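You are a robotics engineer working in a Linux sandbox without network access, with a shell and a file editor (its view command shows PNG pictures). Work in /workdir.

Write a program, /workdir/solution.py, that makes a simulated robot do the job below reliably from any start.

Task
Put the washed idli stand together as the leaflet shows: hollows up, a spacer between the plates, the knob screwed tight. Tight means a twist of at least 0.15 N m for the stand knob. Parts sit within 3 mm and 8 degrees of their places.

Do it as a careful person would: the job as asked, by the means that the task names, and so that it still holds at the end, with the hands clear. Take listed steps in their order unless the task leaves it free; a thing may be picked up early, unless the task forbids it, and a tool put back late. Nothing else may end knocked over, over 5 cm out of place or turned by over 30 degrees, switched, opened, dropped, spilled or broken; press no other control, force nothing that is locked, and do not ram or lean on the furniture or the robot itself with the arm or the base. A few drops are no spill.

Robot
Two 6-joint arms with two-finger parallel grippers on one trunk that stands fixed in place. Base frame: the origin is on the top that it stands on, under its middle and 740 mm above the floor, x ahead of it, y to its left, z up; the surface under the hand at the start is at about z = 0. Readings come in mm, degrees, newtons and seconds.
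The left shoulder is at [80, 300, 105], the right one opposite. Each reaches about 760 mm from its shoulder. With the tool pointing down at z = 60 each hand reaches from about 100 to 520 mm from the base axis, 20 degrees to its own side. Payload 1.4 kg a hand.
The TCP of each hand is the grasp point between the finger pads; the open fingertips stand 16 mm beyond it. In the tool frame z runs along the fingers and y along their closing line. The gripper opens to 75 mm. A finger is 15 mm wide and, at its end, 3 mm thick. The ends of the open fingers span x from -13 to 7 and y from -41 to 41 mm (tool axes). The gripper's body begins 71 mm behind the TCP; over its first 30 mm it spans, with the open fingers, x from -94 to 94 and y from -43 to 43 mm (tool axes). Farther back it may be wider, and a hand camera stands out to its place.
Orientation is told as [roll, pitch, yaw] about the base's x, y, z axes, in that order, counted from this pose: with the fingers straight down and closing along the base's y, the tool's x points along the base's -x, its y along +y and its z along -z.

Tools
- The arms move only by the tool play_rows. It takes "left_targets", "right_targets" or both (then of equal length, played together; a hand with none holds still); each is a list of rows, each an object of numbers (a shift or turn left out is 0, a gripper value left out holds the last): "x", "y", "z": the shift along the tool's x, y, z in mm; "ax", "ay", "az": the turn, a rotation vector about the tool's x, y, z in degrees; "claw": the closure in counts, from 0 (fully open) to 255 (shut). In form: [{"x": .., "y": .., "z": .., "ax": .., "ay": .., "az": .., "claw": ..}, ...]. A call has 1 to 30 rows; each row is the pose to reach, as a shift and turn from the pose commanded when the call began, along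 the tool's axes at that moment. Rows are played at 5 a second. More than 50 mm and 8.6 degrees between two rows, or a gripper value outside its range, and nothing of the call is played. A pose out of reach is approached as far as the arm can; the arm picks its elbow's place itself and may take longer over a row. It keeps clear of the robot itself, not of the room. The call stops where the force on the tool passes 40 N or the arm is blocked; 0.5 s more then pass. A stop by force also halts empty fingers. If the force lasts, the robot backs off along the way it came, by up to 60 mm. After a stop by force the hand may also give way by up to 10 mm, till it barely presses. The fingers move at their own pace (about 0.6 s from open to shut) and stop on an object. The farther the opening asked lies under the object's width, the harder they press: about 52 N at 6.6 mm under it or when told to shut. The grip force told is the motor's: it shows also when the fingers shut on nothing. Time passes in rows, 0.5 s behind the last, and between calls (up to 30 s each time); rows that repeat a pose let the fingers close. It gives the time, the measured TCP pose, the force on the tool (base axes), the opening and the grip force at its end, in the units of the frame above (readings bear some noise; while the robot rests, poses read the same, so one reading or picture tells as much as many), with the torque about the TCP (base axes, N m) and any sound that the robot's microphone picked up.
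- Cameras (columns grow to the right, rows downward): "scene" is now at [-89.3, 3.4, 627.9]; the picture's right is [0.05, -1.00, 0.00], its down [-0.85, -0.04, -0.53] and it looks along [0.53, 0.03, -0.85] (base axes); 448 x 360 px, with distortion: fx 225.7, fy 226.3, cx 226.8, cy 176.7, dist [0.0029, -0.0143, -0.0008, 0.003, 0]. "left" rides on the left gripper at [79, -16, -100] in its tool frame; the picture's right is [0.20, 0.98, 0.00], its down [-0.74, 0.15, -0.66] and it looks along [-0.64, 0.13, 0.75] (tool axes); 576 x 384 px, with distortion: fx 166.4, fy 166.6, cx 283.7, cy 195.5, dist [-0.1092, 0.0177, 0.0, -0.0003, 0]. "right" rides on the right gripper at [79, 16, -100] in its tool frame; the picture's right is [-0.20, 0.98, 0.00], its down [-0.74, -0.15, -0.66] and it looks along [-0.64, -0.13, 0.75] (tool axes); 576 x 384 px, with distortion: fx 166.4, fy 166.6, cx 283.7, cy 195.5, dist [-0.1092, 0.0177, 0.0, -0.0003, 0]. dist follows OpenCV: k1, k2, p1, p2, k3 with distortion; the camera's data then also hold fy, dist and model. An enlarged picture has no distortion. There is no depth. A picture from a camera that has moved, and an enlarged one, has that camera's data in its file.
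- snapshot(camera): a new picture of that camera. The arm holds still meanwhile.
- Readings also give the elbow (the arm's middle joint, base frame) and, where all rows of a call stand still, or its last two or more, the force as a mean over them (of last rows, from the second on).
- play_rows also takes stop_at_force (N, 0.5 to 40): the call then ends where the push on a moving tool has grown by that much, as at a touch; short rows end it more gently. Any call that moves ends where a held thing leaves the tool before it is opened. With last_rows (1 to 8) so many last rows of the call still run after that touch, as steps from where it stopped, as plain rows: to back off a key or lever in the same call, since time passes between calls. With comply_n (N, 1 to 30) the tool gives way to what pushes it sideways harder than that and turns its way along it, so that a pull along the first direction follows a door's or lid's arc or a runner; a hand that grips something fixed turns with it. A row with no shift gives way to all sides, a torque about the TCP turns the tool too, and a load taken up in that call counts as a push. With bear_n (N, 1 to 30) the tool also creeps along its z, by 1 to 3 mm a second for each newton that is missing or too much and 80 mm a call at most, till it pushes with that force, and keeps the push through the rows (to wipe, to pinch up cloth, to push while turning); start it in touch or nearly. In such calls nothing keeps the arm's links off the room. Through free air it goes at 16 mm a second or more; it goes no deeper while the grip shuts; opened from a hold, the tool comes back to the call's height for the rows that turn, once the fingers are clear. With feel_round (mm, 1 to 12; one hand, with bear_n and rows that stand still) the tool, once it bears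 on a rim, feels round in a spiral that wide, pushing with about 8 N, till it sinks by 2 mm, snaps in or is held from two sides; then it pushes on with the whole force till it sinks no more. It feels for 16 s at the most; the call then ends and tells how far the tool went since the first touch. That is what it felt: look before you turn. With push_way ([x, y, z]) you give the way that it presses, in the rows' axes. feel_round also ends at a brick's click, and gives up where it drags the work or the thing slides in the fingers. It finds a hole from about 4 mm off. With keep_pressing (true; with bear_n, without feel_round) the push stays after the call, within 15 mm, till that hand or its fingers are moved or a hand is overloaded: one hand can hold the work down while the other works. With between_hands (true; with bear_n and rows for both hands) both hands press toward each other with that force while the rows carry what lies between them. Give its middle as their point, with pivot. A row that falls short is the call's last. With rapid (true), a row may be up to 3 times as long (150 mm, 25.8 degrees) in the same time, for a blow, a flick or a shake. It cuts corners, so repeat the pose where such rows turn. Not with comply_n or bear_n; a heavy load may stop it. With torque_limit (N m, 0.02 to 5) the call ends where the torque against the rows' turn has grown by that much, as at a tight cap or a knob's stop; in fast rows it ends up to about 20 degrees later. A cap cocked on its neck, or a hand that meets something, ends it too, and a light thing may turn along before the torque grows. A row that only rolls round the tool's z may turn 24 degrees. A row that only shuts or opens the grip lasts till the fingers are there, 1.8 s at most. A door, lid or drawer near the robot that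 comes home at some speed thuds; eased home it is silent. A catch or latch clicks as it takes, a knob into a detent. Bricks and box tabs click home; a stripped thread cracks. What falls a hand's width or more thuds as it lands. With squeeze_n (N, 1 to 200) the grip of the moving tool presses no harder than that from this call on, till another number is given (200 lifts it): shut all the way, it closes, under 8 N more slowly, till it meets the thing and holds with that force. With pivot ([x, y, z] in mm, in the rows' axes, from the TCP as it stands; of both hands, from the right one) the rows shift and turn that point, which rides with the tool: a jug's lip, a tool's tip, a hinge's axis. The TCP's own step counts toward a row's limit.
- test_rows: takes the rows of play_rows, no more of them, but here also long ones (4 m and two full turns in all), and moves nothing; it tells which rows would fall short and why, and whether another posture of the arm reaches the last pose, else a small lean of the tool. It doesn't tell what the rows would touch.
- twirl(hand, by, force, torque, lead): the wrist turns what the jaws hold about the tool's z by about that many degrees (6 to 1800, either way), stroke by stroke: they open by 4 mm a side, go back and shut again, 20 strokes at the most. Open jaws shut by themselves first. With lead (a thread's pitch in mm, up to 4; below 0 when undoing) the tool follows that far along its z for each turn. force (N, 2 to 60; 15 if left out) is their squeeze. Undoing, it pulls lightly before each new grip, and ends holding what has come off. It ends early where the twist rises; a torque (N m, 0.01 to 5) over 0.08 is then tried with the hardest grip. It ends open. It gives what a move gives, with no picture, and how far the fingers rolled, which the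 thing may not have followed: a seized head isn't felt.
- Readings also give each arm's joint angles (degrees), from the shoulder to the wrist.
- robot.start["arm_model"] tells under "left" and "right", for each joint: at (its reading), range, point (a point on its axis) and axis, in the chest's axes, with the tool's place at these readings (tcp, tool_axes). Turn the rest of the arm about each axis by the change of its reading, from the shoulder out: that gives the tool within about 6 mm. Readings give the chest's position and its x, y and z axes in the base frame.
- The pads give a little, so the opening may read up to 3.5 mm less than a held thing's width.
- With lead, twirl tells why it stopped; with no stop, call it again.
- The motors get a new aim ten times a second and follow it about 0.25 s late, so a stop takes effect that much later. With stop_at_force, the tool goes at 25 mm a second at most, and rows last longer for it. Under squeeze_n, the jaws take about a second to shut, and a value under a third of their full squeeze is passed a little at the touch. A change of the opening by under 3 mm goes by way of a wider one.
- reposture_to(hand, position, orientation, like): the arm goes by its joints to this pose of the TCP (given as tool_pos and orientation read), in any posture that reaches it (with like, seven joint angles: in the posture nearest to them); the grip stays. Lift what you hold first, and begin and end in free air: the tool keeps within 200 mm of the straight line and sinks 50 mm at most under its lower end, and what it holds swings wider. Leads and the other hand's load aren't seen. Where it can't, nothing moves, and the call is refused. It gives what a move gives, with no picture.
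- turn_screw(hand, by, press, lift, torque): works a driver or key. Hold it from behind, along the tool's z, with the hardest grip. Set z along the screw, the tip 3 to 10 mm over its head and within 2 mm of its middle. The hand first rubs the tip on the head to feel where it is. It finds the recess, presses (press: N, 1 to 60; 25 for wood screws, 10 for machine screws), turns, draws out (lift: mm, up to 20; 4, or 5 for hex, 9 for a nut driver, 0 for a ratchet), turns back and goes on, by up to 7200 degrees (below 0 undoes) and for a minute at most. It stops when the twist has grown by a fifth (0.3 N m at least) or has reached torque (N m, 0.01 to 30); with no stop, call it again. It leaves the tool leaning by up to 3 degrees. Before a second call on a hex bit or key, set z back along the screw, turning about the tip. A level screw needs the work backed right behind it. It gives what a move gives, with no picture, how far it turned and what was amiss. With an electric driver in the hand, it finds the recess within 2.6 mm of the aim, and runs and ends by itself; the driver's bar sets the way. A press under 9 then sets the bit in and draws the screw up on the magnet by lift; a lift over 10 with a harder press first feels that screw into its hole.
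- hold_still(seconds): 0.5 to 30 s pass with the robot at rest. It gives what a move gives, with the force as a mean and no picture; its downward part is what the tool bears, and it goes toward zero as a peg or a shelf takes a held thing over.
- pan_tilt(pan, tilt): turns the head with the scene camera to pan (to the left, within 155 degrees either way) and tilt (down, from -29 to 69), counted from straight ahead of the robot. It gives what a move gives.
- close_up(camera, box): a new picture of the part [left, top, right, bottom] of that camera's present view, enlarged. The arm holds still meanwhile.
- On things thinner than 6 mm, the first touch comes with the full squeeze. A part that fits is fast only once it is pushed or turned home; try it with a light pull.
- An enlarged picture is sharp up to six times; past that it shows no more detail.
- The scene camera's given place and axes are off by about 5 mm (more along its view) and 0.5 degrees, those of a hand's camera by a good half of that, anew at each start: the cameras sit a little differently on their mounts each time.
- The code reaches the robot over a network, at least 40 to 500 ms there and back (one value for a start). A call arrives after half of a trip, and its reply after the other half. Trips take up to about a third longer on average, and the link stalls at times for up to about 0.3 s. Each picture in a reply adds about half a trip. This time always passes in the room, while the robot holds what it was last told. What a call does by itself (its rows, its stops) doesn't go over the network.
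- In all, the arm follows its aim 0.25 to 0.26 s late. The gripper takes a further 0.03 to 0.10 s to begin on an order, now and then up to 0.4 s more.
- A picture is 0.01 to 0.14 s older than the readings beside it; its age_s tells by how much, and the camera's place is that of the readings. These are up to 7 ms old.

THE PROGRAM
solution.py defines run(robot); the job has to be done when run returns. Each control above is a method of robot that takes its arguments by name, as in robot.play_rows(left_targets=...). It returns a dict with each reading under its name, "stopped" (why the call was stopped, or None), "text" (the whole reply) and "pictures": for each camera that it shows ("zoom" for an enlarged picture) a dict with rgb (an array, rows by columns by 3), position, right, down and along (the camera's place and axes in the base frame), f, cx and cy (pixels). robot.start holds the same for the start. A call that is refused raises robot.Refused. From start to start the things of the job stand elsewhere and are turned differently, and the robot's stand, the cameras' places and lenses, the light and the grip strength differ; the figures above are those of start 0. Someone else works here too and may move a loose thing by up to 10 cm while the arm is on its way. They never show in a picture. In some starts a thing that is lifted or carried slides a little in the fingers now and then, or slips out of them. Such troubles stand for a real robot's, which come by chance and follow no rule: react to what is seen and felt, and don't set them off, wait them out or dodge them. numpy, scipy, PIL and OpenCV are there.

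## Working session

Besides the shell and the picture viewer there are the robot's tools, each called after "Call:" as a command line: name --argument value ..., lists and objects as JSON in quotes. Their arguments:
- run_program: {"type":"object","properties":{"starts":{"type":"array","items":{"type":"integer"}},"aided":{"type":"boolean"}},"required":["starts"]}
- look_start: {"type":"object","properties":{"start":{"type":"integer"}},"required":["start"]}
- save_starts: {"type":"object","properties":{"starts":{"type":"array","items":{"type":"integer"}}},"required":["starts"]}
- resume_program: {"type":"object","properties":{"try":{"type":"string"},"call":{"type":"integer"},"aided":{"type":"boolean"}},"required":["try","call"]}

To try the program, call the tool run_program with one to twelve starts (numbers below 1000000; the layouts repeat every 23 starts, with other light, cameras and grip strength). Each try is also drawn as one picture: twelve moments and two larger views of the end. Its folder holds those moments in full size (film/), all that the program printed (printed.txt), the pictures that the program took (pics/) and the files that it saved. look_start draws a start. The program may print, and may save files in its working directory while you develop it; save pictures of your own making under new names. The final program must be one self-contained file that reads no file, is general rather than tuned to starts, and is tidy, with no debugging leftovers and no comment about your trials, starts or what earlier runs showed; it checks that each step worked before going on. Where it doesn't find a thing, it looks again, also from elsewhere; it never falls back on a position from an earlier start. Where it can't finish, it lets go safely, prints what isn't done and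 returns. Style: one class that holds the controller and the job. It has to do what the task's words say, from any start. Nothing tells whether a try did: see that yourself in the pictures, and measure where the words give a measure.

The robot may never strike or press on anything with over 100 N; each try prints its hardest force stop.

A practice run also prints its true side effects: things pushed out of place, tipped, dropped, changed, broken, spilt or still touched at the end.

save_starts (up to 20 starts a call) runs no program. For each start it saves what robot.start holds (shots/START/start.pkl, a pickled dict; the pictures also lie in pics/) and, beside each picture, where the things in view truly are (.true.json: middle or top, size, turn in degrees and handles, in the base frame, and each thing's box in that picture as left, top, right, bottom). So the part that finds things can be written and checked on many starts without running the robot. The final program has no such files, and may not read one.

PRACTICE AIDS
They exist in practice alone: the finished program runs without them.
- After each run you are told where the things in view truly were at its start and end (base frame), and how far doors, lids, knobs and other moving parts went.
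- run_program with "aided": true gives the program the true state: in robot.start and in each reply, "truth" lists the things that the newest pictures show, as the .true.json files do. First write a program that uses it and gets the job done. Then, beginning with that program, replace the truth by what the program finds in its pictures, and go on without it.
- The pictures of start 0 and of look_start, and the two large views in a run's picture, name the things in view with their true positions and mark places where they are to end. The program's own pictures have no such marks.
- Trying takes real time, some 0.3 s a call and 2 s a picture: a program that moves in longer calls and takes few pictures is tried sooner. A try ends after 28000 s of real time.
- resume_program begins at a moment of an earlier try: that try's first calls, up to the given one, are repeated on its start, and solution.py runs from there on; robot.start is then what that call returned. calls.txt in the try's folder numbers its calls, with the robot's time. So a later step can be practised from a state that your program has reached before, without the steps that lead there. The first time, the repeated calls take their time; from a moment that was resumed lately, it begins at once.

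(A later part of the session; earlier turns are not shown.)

```bash
cd /workdir && ls && wc -l src/*.py
```

```text
__pycache__
an2.py
an3.py
an4.py
an5.py
an6.py
an7.py
build.sh
dbg.py
ed.py
exp.py
exp1.py
exp2.py
exp3.py
exp4.py
exp5.py
exp6.py
exp7.py
exp8.py
exp_res.py
geo.py
lib.py
ls_log.py
mkres.py
mont.py
mos.py
off.py
p1.py
pan.py
pics
runs
shots
solution.py
src
src_old1
src_old2
start0
t1.py
t10.py
t11.py
t12.py
t13.py
t2.py
t20.py
t21.py
t22.py
t23.py
t24.py
t25.py
t26.py
t27.py
t28.py
t3.py
t4.py
t5.py
t6.py
t7.py
t8.py
t9.py
v
zooms.pkl
  190 src/a_geom.py
  214 src/b_arm.py
   52 src/base.py
  114 src/c_plan.py
  154 src/d_plate.py
   46 src/dev.py
  106 src/e_shape.py
  192 src/f_survey.py
  164 src/g_plan.py
  191 src/h_carry.py
  126 src/i_screw.py
  131 src/j_job.py
   37 src/kin.py
    4 src/run.py
 1721 total
```

```bash
cd /workdir && cat src/a_geom.py src/b_arm.py
```

```text
"""Assembles the idli stand: plates and spacers onto the rod in turn, then the knob, screwed tight."""
from contextlib import suppress
from itertools import islice, product, takewhile

import cv2
import numpy as np
from scipy.optimize import least_squares
from scipy.spatial.transform import Rotation

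HANDS = ('left', 'right')
JOINTS = [0, 1, 3, 4, 5, 6]
DOWN = np.diag([-1.0, 1.0, -1.0])
UP = np.array([0.0, 0.0, 1.0])
PARK = np.array([0.0, -45.0, 105.0, 15.0, 90.0, 0.0])
STIFFNESS = np.array([80.0, 80.0, 80.0, 10.0, 10.0, 10.0])  # of the joints, in N m / rad
PAD = np.array([1.5, 0.0, 9.0])  # where the fingers pinch, in the tool's frame
COUNTER = (-60.0, -780.0), (640.0, 780.0)

ORDER = ('plate', 'spacer') * 3 + ('plate', 'knob')

# Sizes of the parts in mm. A plate's frame lies in the middle of its deck, its x through a hollow;
# the frames of a spacer and of the knob lie at half their height.
PLATE_R, DECK, RIM = 80.0, 13.7, 10.3
BELOW = {'foot': 0.0, 'plate': DECK, 'spacer': 12.0, 'knob': 19.5}
MOUTH = {'plate': 3.0, 'spacer': 12.0, 'knob': 19.5}
WIDTH = {'plate': 3.0, 'spacer': 18.0, 'knob': 34.0}
HOLD = {'spacer': 8.0, 'knob': 9.0}
ROD_TOP, PITCH = 131.0, 1.25
HOVER, TWIST, ATTEMPTS = 14.0, 0.3, 8
FIRST_DECK, STOREY, KNOB_PLAY = 32.7, 27.0, 7.6
TRAY_FLOOR, LEAFLET, LEAFLET_LEAN = 4.0, 420.0, 35.0
STEAM_HOLES = np.array([[r * np.cos(a + k * np.pi / 2), r * np.sin(a + k * np.pi / 2), 0.0] for k in range(4)
                        for r, a in ((54, np.pi / 4), (67, np.pi / 4 - 0.1), (67, np.pi / 4 + 0.1))])

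# The other parts as convex pieces: the rings (radius, height) that bound a piece, the number of points taken on
# its outline, and whether it is known to be darker inside. SHARP is the contrast that counts as a clear edge.
SHAPES = {'foot': [([(59.8, 8)], 48, False), ([(9, 29)], 8, False), ([(2.75, 130.5)], 8, False)],
          'spacer': [([(8.5, -12), (9, -11.5), (9, 11.5), (8.5, 12)], 36, False),
                     ([(8.6, 12)], 18, False), ([(5.2, 12)], 18, True)],
          'knob': [([(15, -1.5), (16.7, 1), (16.7, 14.5), (12, 17.5), (6, 19)], 44, True),
                   ([(10, -19.5), (10, -1.5)], 28, True)]}
SHARP = {'foot': 0.06, 'spacer': 0.06, 'knob': 0.15}
SURE = {'foot': 0.55, 'spacer': 0.58, 'knob': 0.42}


def other_hand(hand):
    return HANDS[1 - HANDS.index(hand)]


def is_found(thing):
    return thing is not None


def rot(vector):
    """The rotation matrix of a rotation vector in degrees."""
    return cv2.Rodrigues(np.radians(np.asarray(vector, float)))[0]


def rotvec(matrix):
    return np.degrees(cv2.Rodrigues(np.ascontiguousarray(matrix))[0].ravel())


def pose(position, rotation=np.eye(3)):
    frame = np.eye(4)
    frame[:3, :3], frame[:3, 3] = rotation, position
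    return frame


def inv(frame):
    return pose(-frame[:3, :3].T @ frame[:3, 3], frame[:3, :3].T)


def apply(frame, points):
    return np.asarray(points, float) @ frame[:3, :3].T + frame[:3, 3]


def nudge(frame, step):
    """The frame shifted by step[:3] and turned about its own origin by step[3:]."""
    return pose(frame[:3, 3] + step[:3], rot(step[3:6]) @ frame[:3, :3])


def shifted(frame, shift):
    return pose(frame[:3, 3] + shift, frame[:3, :3])


def turned(frame, angle):
    """The frame turned about its own z."""
    return frame @ pose([0, 0, 0], rot([0, 0, angle]))


def spun(frame, angle):
    """The frame turned about the vertical through its origin."""
    return nudge(frame, np.array([0, 0, 0, 0, 0, angle]))


def slope(frame):
    """The angle between the frame's z and straight up."""
    return float(np.degrees(np.arccos(np.clip(frame[2, 2], -1, 1))))


def gap(goal, frame):
    """The step that nudges frame onto goal."""
    return np.r_[goal[:3, 3] - frame[:3, 3], rotvec(goal[:3, :3] @ frame[:3, :3].T)]


def yaw_of(frame):
    return np.degrees(np.arctan2(frame[1, 0], frame[0, 0]))


def wrap(angle, period):
    return (angle + period / 2) % period - period / 2


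def apart(a, b):
    """The level distance between two points."""
    return float(np.hypot(a[0] - b[0], a[1] - b[1]))


def ring(radius, height=0.0, count=24):
    angle = np.arange(count) * 2 * np.pi / count
    return np.c_[radius * np.cos(angle), radius * np.sin(angle), np.full(count, float(height))]


def footing(kind, rotation):
    """The height of a part's frame over the floor that it rests on when it is turned like this."""
    if kind == 'plate':
        return DECK
    points = np.vstack([ring(*sizes) for rings, _, _ in SHAPES[kind] for sizes in rings])
    return max(0.0, -(points @ rotation[2]).min())


def lean_of(kind, frame):
    """How far a part is from standing upright; a spacer may stand on either end."""
    return min(slope(frame), 180 - slope(frame)) if kind == 'spacer' else slope(frame)


def is_upright(kind, frame):
    return kind == 'plate' or slope(frame) < 15


def attitude(heading, tilt=0.0, lean=0.0):
    """Tool axes with the fingers tilted from straight down toward the heading, and leant sideways."""
    return rot([0, 0, heading]) @ rot([0, -tilt, 0]) @ rot([lean, 0, 0]) @ DOWN


def camera_frame(picture):
    axes = np.column_stack([picture['right'], picture['down'], picture['along']])
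    return pose(picture['position'], Rotation.from_matrix(axes).as_matrix())


def pixels(picture, points):
    """Where points, given in the camera's frame, show in the picture."""
    depth = np.maximum(points[..., 2], 1.0)
    x, y = points[..., 0] / depth, points[..., 1] / depth
    if 'dist' in picture:
        k1, k2 = picture['dist'][:2]
        square = np.minimum(x * x + y * y, 9.0)
        x, y = (v * (1 + square * (k1 + square * k2)) for v in (x, y))
    return np.stack([picture['f'] * x + picture['cx'], picture.get('fy', picture['f']) * y + picture['cy']], -1)


def pinhole(picture):
    """The matrix that takes a direction in the base frame to its pixel."""
    lens = np.array([[picture['f'], 0, picture['cx']], [0, picture['f'], picture['cy']], [0, 0, 1]])
    return lens @ picture['frame'][:3, :3].T


def project(picture, points):
    return pixels(picture, apply(inv(picture['frame']), points))


def on_plane(picture, frame, places, height):
    """Where the rays through these pixels meet the plane z = height, for a camera at frame."""
    rays = np.c_[(places - [picture['cx'], picture['cy']]) / picture['f'], np.ones(len(places))] @ frame[:3, :3].T
    return frame[:3, 3] + rays * ((height - frame[2, 3]) / rays[:, 2])[:, None]


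def sample(image, places):
    places = places.astype(np.float32)
    return cv2.remap(image, places[..., 0], places[..., 1], cv2.INTER_LINEAR)


class Unfinished(Exception):
    """The job cannot be finished."""


class Mishap(Unfinished):
    """A step went wrong and may be tried anew."""


class IdliStand:
    """The controller and the job. Poses are 4 x 4 matrices in the base frame, in mm and degrees."""

    def __init__(self, robot):
        self.robot = robot
        self.reading = robot.start
        self.links = {hand: self.read_links(hand) for hand in HANDS}
        self.lens = robot.start['pictures']
        self.mount = {hand: inv(self.told_tool(hand)) @ camera_frame(self.lens[hand]) for hand in HANDS}
        self.head = camera_frame(self.lens['scene'])
        self.head_error = np.eye(4)
        self.error = {hand: np.zeros(24) for hand in HANDS}
        self.held = {hand: None for hand in HANDS}
        self.loose = {'plate': [], 'spacer': [], 'knob': []}
        self.foot = None
        self.stack = []
        self.bounds = []
        self.view = None
        self.origin = None
        self.verdicts = {}
        self.spoilt = []
        self.calibrated = False
        self.slack = KNOB_PLAY
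        self.tight = False

    # ---- kinematics ----

    def read_links(self, hand):
        model = self.robot.start['arm_model'][hand]
        chest = np.array(self.robot.start['chest position'])
        axes = np.array(model['axis'])[JOINTS]
        return {'at': np.array(model['at'])[JOINTS], 'range': np.array(model['range'])[JOINTS],
                'point': np.array(model['point'])[JOINTS] + chest,
                'axis': axes / np.linalg.norm(axes, axis=1)[:, None],
                'tool': pose(np.array(model['tcp']) + chest,
                             Rotation.from_matrix(np.array(model['tool_axes']).T).as_matrix())}

    def chain(self, hand, joints):
        """The tool's pose as the robot reckons it, with each joint's axis and a point on it."""
        links, frame, axes, points = self.links[hand], np.eye(4), [], []
        for axis, point, angle in zip(links['axis'], links['point'], joints - links['at']):
            axes.append(frame[:3, :3] @ axis)
            points.append(apply(frame, point))
            turn = rot(axis * angle)
            frame = frame @ pose(point - turn @ point, turn)
        return frame @ links['tool'], np.array(axes), np.array(points)

    def true_tool(self, hand, joints, error=None):
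        """The tool's pose with the errors of the arm's seat, its joints' zeros and their sag put right."""
        error = self.error[hand] if error is None else error
        tool, axes, points = self.chain(hand, joints)
        lever = np.sum(np.cross(UP, apply(tool, [0, 0, -120]) - points) * axes, axis=1) / 100
        seat = pose(self.links[hand]['point'][0])
        return nudge(seat, error[:6]) @ inv(seat) @ self.chain(hand, joints + error[6:12] + error[12:18] * lever)[0]

    def true_camera(self, hand, joints, error=None):
        error = self.error[hand] if error is None else error
        return self.true_tool(hand, joints, error) @ nudge(self.mount[hand], error[18:])

    def jacobian(self, hand, joints):
        tool, axes, points = self.chain(hand, joints)
        return np.vstack([np.radians(np.cross(axes, tool[:3, 3] - points)).T, axes.T])

    def solve(self, hand, goal, seed=None, spare=2.0):
        """Joint readings that bring the tool to goal, or None if that leaves less than spare to a joint's end."""
        joints = np.array([0.0, 10, 95, 60, 90, 0]) if seed is None else np.array(seed)
        for _ in range(30):
            miss = gap(goal, self.true_tool(hand, joints))
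            if np.abs(miss).max() < 0.02:
                joints[[0, 5]] = wrap(joints[[0, 5]], 360)
                return joints if self.spare(hand, joints) >= spare else None
            jacobian = self.jacobian(hand, joints)
            step = np.linalg.solve(jacobian.T @ jacobian + 1e-3 * np.eye(6), jacobian.T @ miss)
            joints = joints + step * min(1.0, 25 / np.abs(step).max())
        return None

    def spare(self, hand, joints):
        low, high = self.links[hand]['range'].T
        return min(np.minimum(joints - low, high - joints).min(), joints[2] - 22)

    def told_tool(self, hand):
        turn = Rotation.from_euler('xyz', self.reading[hand + '_orientation'], degrees=True).as_matrix()
        return pose(self.reading[hand + '_tool_pos'], turn @ DOWN)

    def joints(self, hand, told=None):
        """The joint readings, refined by the finer reading of the tool's pose."""
        joints = np.array(self.reading[hand + '_joint angles'])[JOINTS]
        miss = gap(self.told_tool(hand) if told is None else told, self.chain(hand, joints)[0])
        weight = np.array([1, 1, 1, 2, 2, 2])
        jacobian = self.jacobian(hand, joints) * weight[:, None]
        return joints + np.linalg.solve(jacobian.T @ jacobian + 0.5 * np.eye(6), jacobian.T @ (miss * weight))

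    def tool(self, hand):
        return self.true_tool(hand, self.joints(hand))

    def bearing(self, hand, point):
        """The direction from the arm's seat to a point."""
        seat = self.links[hand]['point'][0]
        return np.degrees(np.arctan2(point[1] - seat[1], point[0] - seat[0]))

    # ---- moving ----

    def call(self, control, **arguments):
        reply = getattr(self.robot, control)(**arguments)
        if 'left_tool_pos' in reply:
            self.reading = reply
        return reply

    def rows(self, hand, postures, since=None):
        """The argument that gives one row for each posture, counted from the present one or from since."""
        start = inv(self.told_tool(hand) if since is None else self.chain(hand, since)[0])
        steps = [gap(start @ self.chain(hand, joints)[0], np.eye(4)) for joints in postures]
        return {hand + '_targets': [dict(zip(('x', 'y', 'z', 'ax', 'ay', 'az'), map(float, step))) for step in steps]}

    def play(self, hand, postures, since=None, **options):
        """Plays one row for each posture. Returns why it was stopped, or None."""
        for first in range(0, len(postures), 30):
            rows = self.rows(hand, postures[first:first + 30], postures[first - 1] if first else since)
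            stopped = self.call('play_rows', **rows, **options)['stopped']
            if stopped:
                return stopped
        return None

    def sweep(self, hand, postures, stride=36.0):
        """Rows along straight lines in joint space through the postures, eased in and out."""
        fine = np.vstack([np.linspace(a, b, 30) for a, b in zip(postures, postures[1:])])
        tools = [self.chain(hand, joints)[0] for joints in fine]
        steps = np.array([gap(b, a) for a, b in zip(tools, tools[1:])])
        cost = np.maximum(np.linalg.norm(steps[:, :3], axis=1) / stride, np.linalg.norm(steps[:, 3:], axis=1) / 7.5)
        way = np.r_[0, np.cumsum(cost + 1e-9)]
        count = int(np.ceil(way[-1])) + 2
        pace = np.minimum(1.0, 0.4 * np.minimum(np.arange(1, count + 1), np.arange(count, 0, -1)))
        return [np.array([np.interp(mark, way, column) for column in fine.T])
                for mark in np.cumsum(pace) / pace.sum() * way[-1]]

    def line(self, hand, goal, stride=12.0, **options):
        """Moves the tool straight to goal. Returns why it was stopped, or None."""
        joints, start = self.joints(hand), self.tool(hand)
        step = gap(goal, start)
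        count = int(max(np.linalg.norm(step[:3]) / stride, np.linalg.norm(step[3:]) / 6)) + 1
        postures = []
        for part in np.arange(1, count + 1) / count:
            joints = self.solve(hand, nudge(start, step * part), joints, spare=-1.0)
            if joints is None:
                return 'out of reach'
            postures.append(joints)
        return self.play(hand, postures, **options)

    def settle(self, hand, goal, within=0.6, tries=5):
        """Creeps up to goal against the joints' friction. Returns the distance that is left."""
        for attempt in range(tries + 1):
            miss = gap(goal, self.tool(hand))
            left = max(np.linalg.norm(miss[:3]), 0.7 * np.linalg.norm(miss[3:]))
            if left < within or attempt == tries or self.line(hand, goal):
                return left

    def claw(self, hand, opening, **options):
        """Sets the fingers to an opening in mm and returns the opening that they come to."""
        row = {'claw': int(round(255 * (1 - np.clip(opening, 0, 75) / 75)))}
        return self.call('play_rows', **{hand + '_targets': [row, row]}, **options)[hand + '_opening']

    # ---- pictures ----

    def camera(self, name):
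        return self.head @ self.head_error if name == 'scene' else self.true_camera(name, self.joints(name))

    def enlarge(self, name, box):
        """An enlarged picture, with the camera's corrected pose under 'frame'."""
        picture = dict(self.call('close_up', camera=name, box=[int(round(v)) for v in box])['pictures']['zoom'])
        picture['told'] = camera_frame(picture)
        if name == 'scene':
            picture['frame'] = picture['told'] @ self.head_error
        else:
            picture['joints'] = self.joints(name, picture['told'] @ inv(self.mount[name]))
            picture['frame'] = self.true_camera(name, picture['joints'])
        picture['colour'] = picture['rgb'].astype(np.float32)
        picture['grey'] = picture['colour'].mean(axis=2)
        return picture

    def look(self, name, points):
        """An enlarged picture of the part of the view that holds these points."""
        full = np.array(self.lens[name]['rgb'].shape[1::-1], float)
        places = np.clip(pixels(self.lens[name], apply(inv(self.camera(name)), points)), 0, full)
        low, high = places.min(axis=0), places.max(axis=0)
        size = full * np.clip(((high - low) / full).max(), 1 / 6, 1)
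        corner = np.clip((low + high - size) / 2, 0, full - size)
        return self.enlarge(name, np.r_[corner, corner + size])

    def panorama(self, name, low, high, zoom):
        """Enlarged pictures of the counter between two corners, joined to one that looks straight down."""
        eye, step = self.camera(name)[:3, 3], 0.8
        view = {'frame': pose(eye, rot([0, 0, -90]) @ rot([180, 0, 0])), 'f': eye[2] / step,
                'cx': (high[1] - eye[1]) / step, 'cy': (high[0] - eye[0]) / step}
        size = int((high[1] - low[1]) / step), int((high[0] - low[0]) / step)
        full = np.array(self.lens[name]['rgb'].shape[1::-1], float)
        ground = np.mgrid[low[0]:high[0]:30j, low[1]:high[1]:60j, 0:1].reshape(3, -1).T
        places = pixels(self.lens[name], apply(inv(self.camera(name)), ground))
        places = places[((places > 0) & (places < full)).all(axis=1)]
        tile = full / zoom
        first, last = np.minimum(places.min(axis=0), full - tile), np.maximum(places.max(axis=0) - tile, 0)
        counts = np.ceil(np.maximum(last - first, 0) / (0.9 * tile)).astype(int) + 1
        total = np.zeros((size[1], size[0], 4), np.float32)
        for index in np.ndindex(*counts):
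            corner = first + (last - first) * index / np.maximum(counts - 1, 1)
            if ((places > corner) & (places < corner + tile)).all(axis=1).any():
                picture = self.enlarge(name, np.r_[corner, corner + tile])
                height, width = picture['grey'].shape
                weight = np.outer(np.hanning(height), np.hanning(width)).astype(np.float32)[..., None]
                warp = pinhole(view) @ np.linalg.inv(pinhole(picture))
                total += cv2.warpPerspective(np.dstack([picture['colour'] * weight, weight]), warp, size)
        view['colour'] = total[..., :3] / np.maximum(total[..., 3:], 1e-12)
        view['grey'] = view['colour'].mean(axis=2)
        return view
```

```bash
cd /workdir && cat src/c_plan.py src/d_plate.py
```

```text
    # ---- keeping clear ----

    def obstacles(self, ignore=()):
        """Everything that stands on the counter, as upright cylinders: x, y, radius, top."""
        def counts(thing):
            return not any(thing is other for other in ignore)

        rows = [[0, 0, 40, 600], [0, 0, 55, 25]]
        for hand in HANDS:
            x, y = self.links[hand]['point'][0][:2]
            rows += [[x, y, 60, 140], [x, y - 65, 40, 12], [x, y + 65, 40, 12]]
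        for kind, radius, top in (('plate', PLATE_R, RIM), ('spacer', 10, 12), ('knob', 18, 20)):
            for frame in filter(counts, self.loose[kind]):
                lean = np.hypot(*frame[:2, 2])
                rows.append([*frame[:2, 3], radius + 5 * lean, frame[2, 3] + top + radius * lean * (kind == 'plate')])
        if self.foot is not None and counts(self.foot):
            rows += [[*self.foot[:2], 60, 12], [*self.foot[:2], 30, 22], [*self.foot[:2], 10, ROD_TOP]]
            if self.stack and counts(self.top_plate()):
                rows.append([*self.foot[:2], PLATE_R, self.top_plate()[2, 3] + RIM])
            if len(self.stack) == len(ORDER):
                rows.append([*self.foot[:2], 18, self.top_deck() + self.slack + 2 * BELOW['knob']])
        return np.array(rows, float)

    def hull(self, hand, opening, loaded=True):
        """Balls (x, y, z, radius) in the tool's frame that outline the gripper and what it holds."""
        balls = [[x, side * (opening / 2 + y), 16 - back, 0]
                 for back, thick in ((0, 3), (6, 5), (12, 6.5), (20, 9), (30, 13), (45, 20), (60, 28), (75, 30))
                 for x in np.linspace(max(-4 - 1.15 * back, -94), 7, 2 + back // 9)
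                 for y in (0, thick) for side in (-1, 1)]
        balls += [[x, y, -86, 15] for x in (-80, -56, -32, -8) for y in (-30, 0, 30)]
        balls += [[-44, 0, z, 35] for z in (-120, -160)] + [[*self.mount[hand][:3, 3], 24], [30, 0, -120, 12]]
        if loaded and self.held[hand] is not None:
            kind, grip = self.held[hand]
            if kind == 'plate':
                points = np.vstack([ring(PLATE_R, count=32)] + [ring(r, -DECK, 20) for r in (0, 15, 30, 45, 60)])
                balls += list(np.c_[apply(grip, points), np.full(len(points), 2.0)])
            else:
                balls.append([*grip[:3, 3], 15 if kind == 'spacer' else 24])
        return np.array(balls, float)

    def clearance(self, hand, joints, hull, obstacles, floor=11.0):
        """The least distance of the hand and wrist from the things, the floor given, the walls and the leaflet."""
        balls = np.vstack([np.c_[apply(self.true_tool(hand, joints), hull[:, :3]), hull[:, 3]],
                           np.c_[self.chain(hand, joints)[2][3:5], [50, 50]]])
        out = np.linalg.norm(balls[:, None, :2] - obstacles[:, :2], axis=2) - obstacles[:, 2]
        over = balls[:, None, 2] - obstacles[:, 3]
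        things = np.hypot(np.maximum(out, 0), np.maximum(over, 0)) + np.minimum(np.maximum(out, over), 0)
        room = np.minimum(things.min(axis=1), balls[:, 2] - floor)
        for board, width in self.bounds:
            local = apply(inv(board), balls[:, :3])
            room = np.minimum(room, np.maximum(-local[:, 0], np.abs(local[:, 1]) - width / 2))
        return (room - balls[:, 3]).min()

    def raised(self, hand, joints, height):
        """A posture with the tool lifted to this height, drawn in toward the arm as far as that needs."""
        tool = self.true_tool(hand, joints)
        inward = -rot([0, 0, self.bearing(hand, tool[:3, 3])])[:, 0]
        for draw, tilt in ((0, 0), (0, 8), (30, 8), (60, 14), (100, 20), (150, 25)):
            shift = draw * inward + max(0.0, height - tool[2, 3]) * UP
            found = self.solve(hand, nudge(tool, np.r_[shift, tilt * np.cross(UP, inward)]), joints)
            if found is not None:
                return found
        return joints

    def allows(self, hand, tool):
        """Whether the robot, which keeps a distance of its own from its body, lets the hand come down to this pose."""
        key = hand, *np.round(tool[:3].ravel(), 1)
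        if key not in self.verdicts:
            low = self.solve(hand, shifted(tool, -3 * UP), spare=0.5)
            if low is None:
                return False
            high = self.raised(hand, low, 150)
            postures = [*np.linspace(self.joints(hand), high, 12)[1:], *np.linspace(high, low, 6)[1:]]
            short_rows = self.call('test_rows', **self.rows(hand, postures))['text'].split('(')[0]
            self.verdicts[key] = str(len(postures)) not in short_rows
        return self.verdicts[key]

    def travel(self, hand, goal, margin=22.0):
        """Takes the arm to the posture goal on a way that keeps clear of things."""
        start = self.joints(hand)
        hull, obstacles = self.hull(hand, self.reading[hand + '_opening']), self.obstacles()
        ends = [self.clearance(hand, joints, hull, obstacles) for joints in (start, goal)]
        home = np.array([0.0, -5, 95, 65, 90, 0])

        def ways():
            yield []
            for first, second in ((110, 110), (110, 200), (200, 200), (230, 230)):
                up, over = self.raised(hand, start, first), self.raised(hand, goal, second)
                yield from ([up], [over], [up, over])
            yield from ([home], [up, home, over])

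        def lack(way):
            stops = [start, *way, goal]
            fine = np.vstack([np.linspace(a, b, int(np.abs(b - a).max() / 2.5) + 2) for a, b in zip(stops, stops[1:])])
            near = np.array([np.abs(fine - joints).max(axis=1) for joints in (start, goal)])
            need = np.minimum(margin, (np.array(ends)[:, None] - 2 + 0.3 * near).min(axis=0))
            return max(n - self.clearance(hand, joints, hull, obstacles) for n, joints in zip(need, fine))

        tried = []
        for way in ways():
            tried.append((lack(way), way))
            if tried[-1][0] <= 0:
                break
        short, way = min(tried, key=lambda entry: entry[0])
        if short > 12:
            raise Mishap(f'the {hand} arm finds no clear way')
        stopped = self.play(hand, self.sweep(hand, [start, *way, goal]))
        if stopped:
            raise Mishap(f'the {hand} arm was stopped on its way: {stopped}')

    def park(self, hand):
        if np.abs(self.joints(hand) - PARK).max() > 5:
            self.travel(hand, PARK)

    # ---- finding plates ----

    @staticmethod
    def dark_spots(picture, size):
        """The middles of small dark ellipses of up to about size pixels across."""
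        grey = cv2.GaussianBlur(picture['grey'], (0, 0), 0.7)
        width = 2 * int(np.clip(size, 4, 25)) + 1
        around = cv2.morphologyEx(grey, cv2.MORPH_CLOSE, cv2.getStructuringElement(cv2.MORPH_ELLIPSE, (width, width)))
        count, labels, boxes, middles = cv2.connectedComponentsWithStats((grey < 0.6 * around).astype(np.uint8))
        spots = []
        for index in range(1, count):
            x, y, w, h, area = boxes[index]
            if 4 <= area <= width ** 2 and min(x, y) > 0 and x + w < grey.shape[1] and y + h < grey.shape[0]:
                spread = np.linalg.eigvalsh(np.cov(np.nonzero(labels[y:y + h, x:x + w] == index)) + np.eye(2) / 12)
                if area > 0.88 * 4 * np.pi * np.sqrt(spread.prod()) and spread[1] < 30 * spread[0]:
                    spots.append(middles[index])
        return np.array(spots).reshape(-1, 2)

    @staticmethod
    def centre_spots(picture, plate, holes, spots):
        """Moves each spot to the weighted middle of its steam hole."""
        grid = np.stack(np.meshgrid(*[np.linspace(-4.5, 4.5, 31)] * 2), -1)
        radius = np.linalg.norm(grid, axis=2)
        border = (radius > 3.7) & (radius < 4.6)
        terms = np.dstack([grid, np.ones_like(radius)])
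        centred = []
        for hole, spot in zip(holes, spots):
            scale = project(picture, apply(plate, hole + np.eye(3)[:2])) - project(picture, apply(plate, hole))
            for _ in range(3):
                patch = sample(picture['grey'], spot + grid @ scale)
                deck = terms @ np.linalg.lstsq(terms[border], patch[border], rcond=None)[0]
                weight = np.clip(0.85 - patch / np.maximum(deck, 1), 1e-9, 0.4) * (radius < 4)
                spot = spot + (grid * weight[..., None]).sum(axis=(0, 1)) / weight.sum() @ scale
            centred.append(spot)
        return np.array(centred)

    def fit_plate(self, picture, spots, guess):
        """The pose of a plate from its steam holes, beginning at guess, and the number of holes; or None."""
        plate = guess
        for reach in (7, 6, 4, 2, 1.2):
            flat = on_plane(picture, inv(plate) @ picture['frame'], spots, 0)
            distance = np.linalg.norm(STEAM_HOLES[:, None] - flat, axis=2)
            nearest = distance.argmin(axis=1)
            seen = (distance.min(axis=1) < reach) & (distance.argmin(axis=0)[nearest] == np.arange(12))
            if seen.sum() < 5:
                return None
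            holes, places = STEAM_HOLES[seen], spots[nearest[seen]]
            plate = nudge(guess, least_squares(
                lambda step: np.r_[(project(picture, apply(nudge(guess, step), holes)) - places).ravel(), step[3:] / 8],
                np.zeros(6), loss='soft_l1').x)
        places = self.centre_spots(picture, plate, holes, places)
        fit = least_squares(lambda step: (project(picture, apply(nudge(plate, step), holes)) - places).ravel(),
                            np.zeros(6), loss='cauchy', f_scale=0.2)
        good = np.linalg.norm(fit.fun.reshape(-1, 2), axis=1) < 0.6
        groups = len(set(np.flatnonzero(seen)[good] // 3))
        return (nudge(plate, fit.x), int(good.sum())) if good.sum() >= 6 and groups >= 3 else None

    def find_plates(self, picture, near, reach):
        """All plates whose middles lie within reach of the frame near and about parallel to it."""
        camera = inv(near) @ picture['frame']
        spots = self.dark_spots(picture, 7 * picture['f'] / max(np.linalg.norm(camera[:3, 3]) - 70, 60))
        model = STEAM_HOLES[:, 0] + 1j * STEAM_HOLES[:, 1]
        plates = []
        while len(spots) >= 6:
            flat = on_plane(picture, camera, spots, 0) @ [1, 1j, 0]
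            spots, flat = spots[abs(flat) < reach + 90], flat[abs(flat) < reach + 90]
            span = model[3:] - model[:3, None]
            turn = (flat - flat[:, None]) / span[..., None, None]
            middle = flat[:, None] - turn * model[:3, None, None, None]
            likely = (abs(abs(turn) - 1) < 0.22) & (abs(middle) < reach)
            turn, middle = turn[likely], middle[likely]
            if not len(turn):
                break
            miss = np.array([abs((turn * hole + middle)[:, None] - flat).min(axis=1) for hole in model])
            fits = []
            for index in np.argsort(-np.exp(-(miss / 4) ** 2).sum(axis=0))[:6]:
                place = camera[:3, 3] + ([middle[index].real, middle[index].imag, 0] - camera[:3, 3]) / abs(turn[index])
                fit = self.fit_plate(picture, spots, near @ pose(place, rot([0, 0, np.angle(turn[index], True)])))
                fits += [fit] if fit else []
                if fit and fit[1] >= 9:
                    break
            if not fits:
                break
            plate = max(fits, key=lambda fit: fit[1])[0]
            plates.append(turned(plate, -90 * round(yaw_of(inv(near) @ plate) / 90)))
            spots = spots[np.linalg.norm(on_plane(picture, inv(plates[-1]) @ picture['frame'], spots, 0), axis=1) > 75]
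        return plates

    def see_plate(self, camera, near, reach=30.0):
        """Looks at the plate that should be about at the frame near. Returns its pose, or None."""
        picture = self.look(camera, apply(near, ring(72 + reach / 3)))
        plates = self.find_plates(picture, near, reach)
        return min(plates, key=lambda plate: np.linalg.norm(gap(plate, near)[:3]), default=None)

    # ---- calibration ----

    def level_head(self):
        """Corrects the scene camera's height and lean, so that the plates on the trays lie level."""
        seen = [inv(self.camera('scene')) @ plate for plate in self.loose['plate']]

        def corrected(step):
            return nudge(self.head, np.array([0, 0, step[0], step[1], step[2], 0]))

        def misses(step):
            plates = np.array([corrected(step) @ plate for plate in seen])
            return np.r_[(plates[:, 2, 3] - TRAY_FLOOR - DECK) / 0.3, np.degrees(plates[:, :2, 2]).ravel() / 0.1]

        step = least_squares(misses, np.zeros(3), loss='soft_l1').x
        step = least_squares(misses, step, loss='cauchy').x
        self.head_error = inv(self.head) @ corrected(step)
        self.loose['plate'] = [self.camera('scene') @ plate for plate in seen]

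    def view_posture(self, hand, point, turn, tilt, lean, distance):
        """A posture from which the hand's camera sees the point beside the fingers, or None."""
        axes = attitude(self.bearing(hand, point) + turn, tilt, lean)
        place = point - axes @ (distance * np.array([-0.25, 0, 0.97]) + self.mount[hand][:3, 3])
        joints = self.solve(hand, pose(place, axes), spare=4)
        if joints is None or self.clearance(hand, joints, self.hull(hand, 20), self.obstacles()) < 35:
            return None
        return joints if self.allows(hand, pose(place, axes)) else None

    def calibrate(self, hand):
        """Finds the errors of an arm and its camera from views of plates that the scene camera has placed."""
        views = []
        seat = self.links[hand]['point'][0]
        plates = sorted(self.loose['plate'], key=lambda plate: apart(plate[:3, 3], seat))[:3]
        self.claw(hand, 16)
        for index, turn, tilt, lean in ((0, -75, 12, 0), (0, -30, 35, 0), (0, 0, 3, 0), (0, 75, 12, 0), (1, 60, 20, -15),
                                        (1, 0, 35, 0), (1, -10, 5, 12), (1, -70, 20, 10), (2, 0, 35, 0), (0, 35, 25, 15)):
            plate = plates[index % len(plates)]
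            joints = next(filter(lambda found: found is not None, (
                self.view_posture(hand, plate[:3, 3], turn * part, tilt + more, lean, distance)
                for part, more, distance in ((1, 0, 200), (1, 8, 200), (0.6, 8, 220), (0.6, 12, 260)))), None)
            if joints is None:
                continue
            self.travel(hand, joints, margin=35)
            picture = self.look(hand, apply(plate, ring(92)))
            for seen in self.find_plates(picture, plate, 35)[:1]:
                views.append((picture['joints'], plate @ inv(seen) @ picture['frame']))
        spread = np.array([10, 10, 5, 0.4, 0.8, 0.5, 0.4, 0.6, 0.6, 3, 3, 4,
                           0.01, 0.15, 0.15, 0.4, 0.4, 0.01, 3, 3, 5, 0.3, 0.3, 0.3])
        usual = np.zeros(24)
        usual[15:17] = 0.4
        noise = np.array([0.3, 0.3, 0.3, 0.08, 0.08, 0.08])

        def misses(error):
            return np.r_[np.ravel([gap(camera, self.true_camera(hand, joints, error)) / noise
                                   for joints, camera in views]), (error - usual) / spread]

        fit = least_squares(misses, usual, loss='soft_l1', f_scale=2.0, x_scale=spread)
        self.error[hand] = fit.x
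        worst = np.abs(fit.fun[:-24]).reshape(-1, 6).max(axis=1, initial=0)
        return len(views) >= 5 and np.sum(worst > 5) <= 1
```

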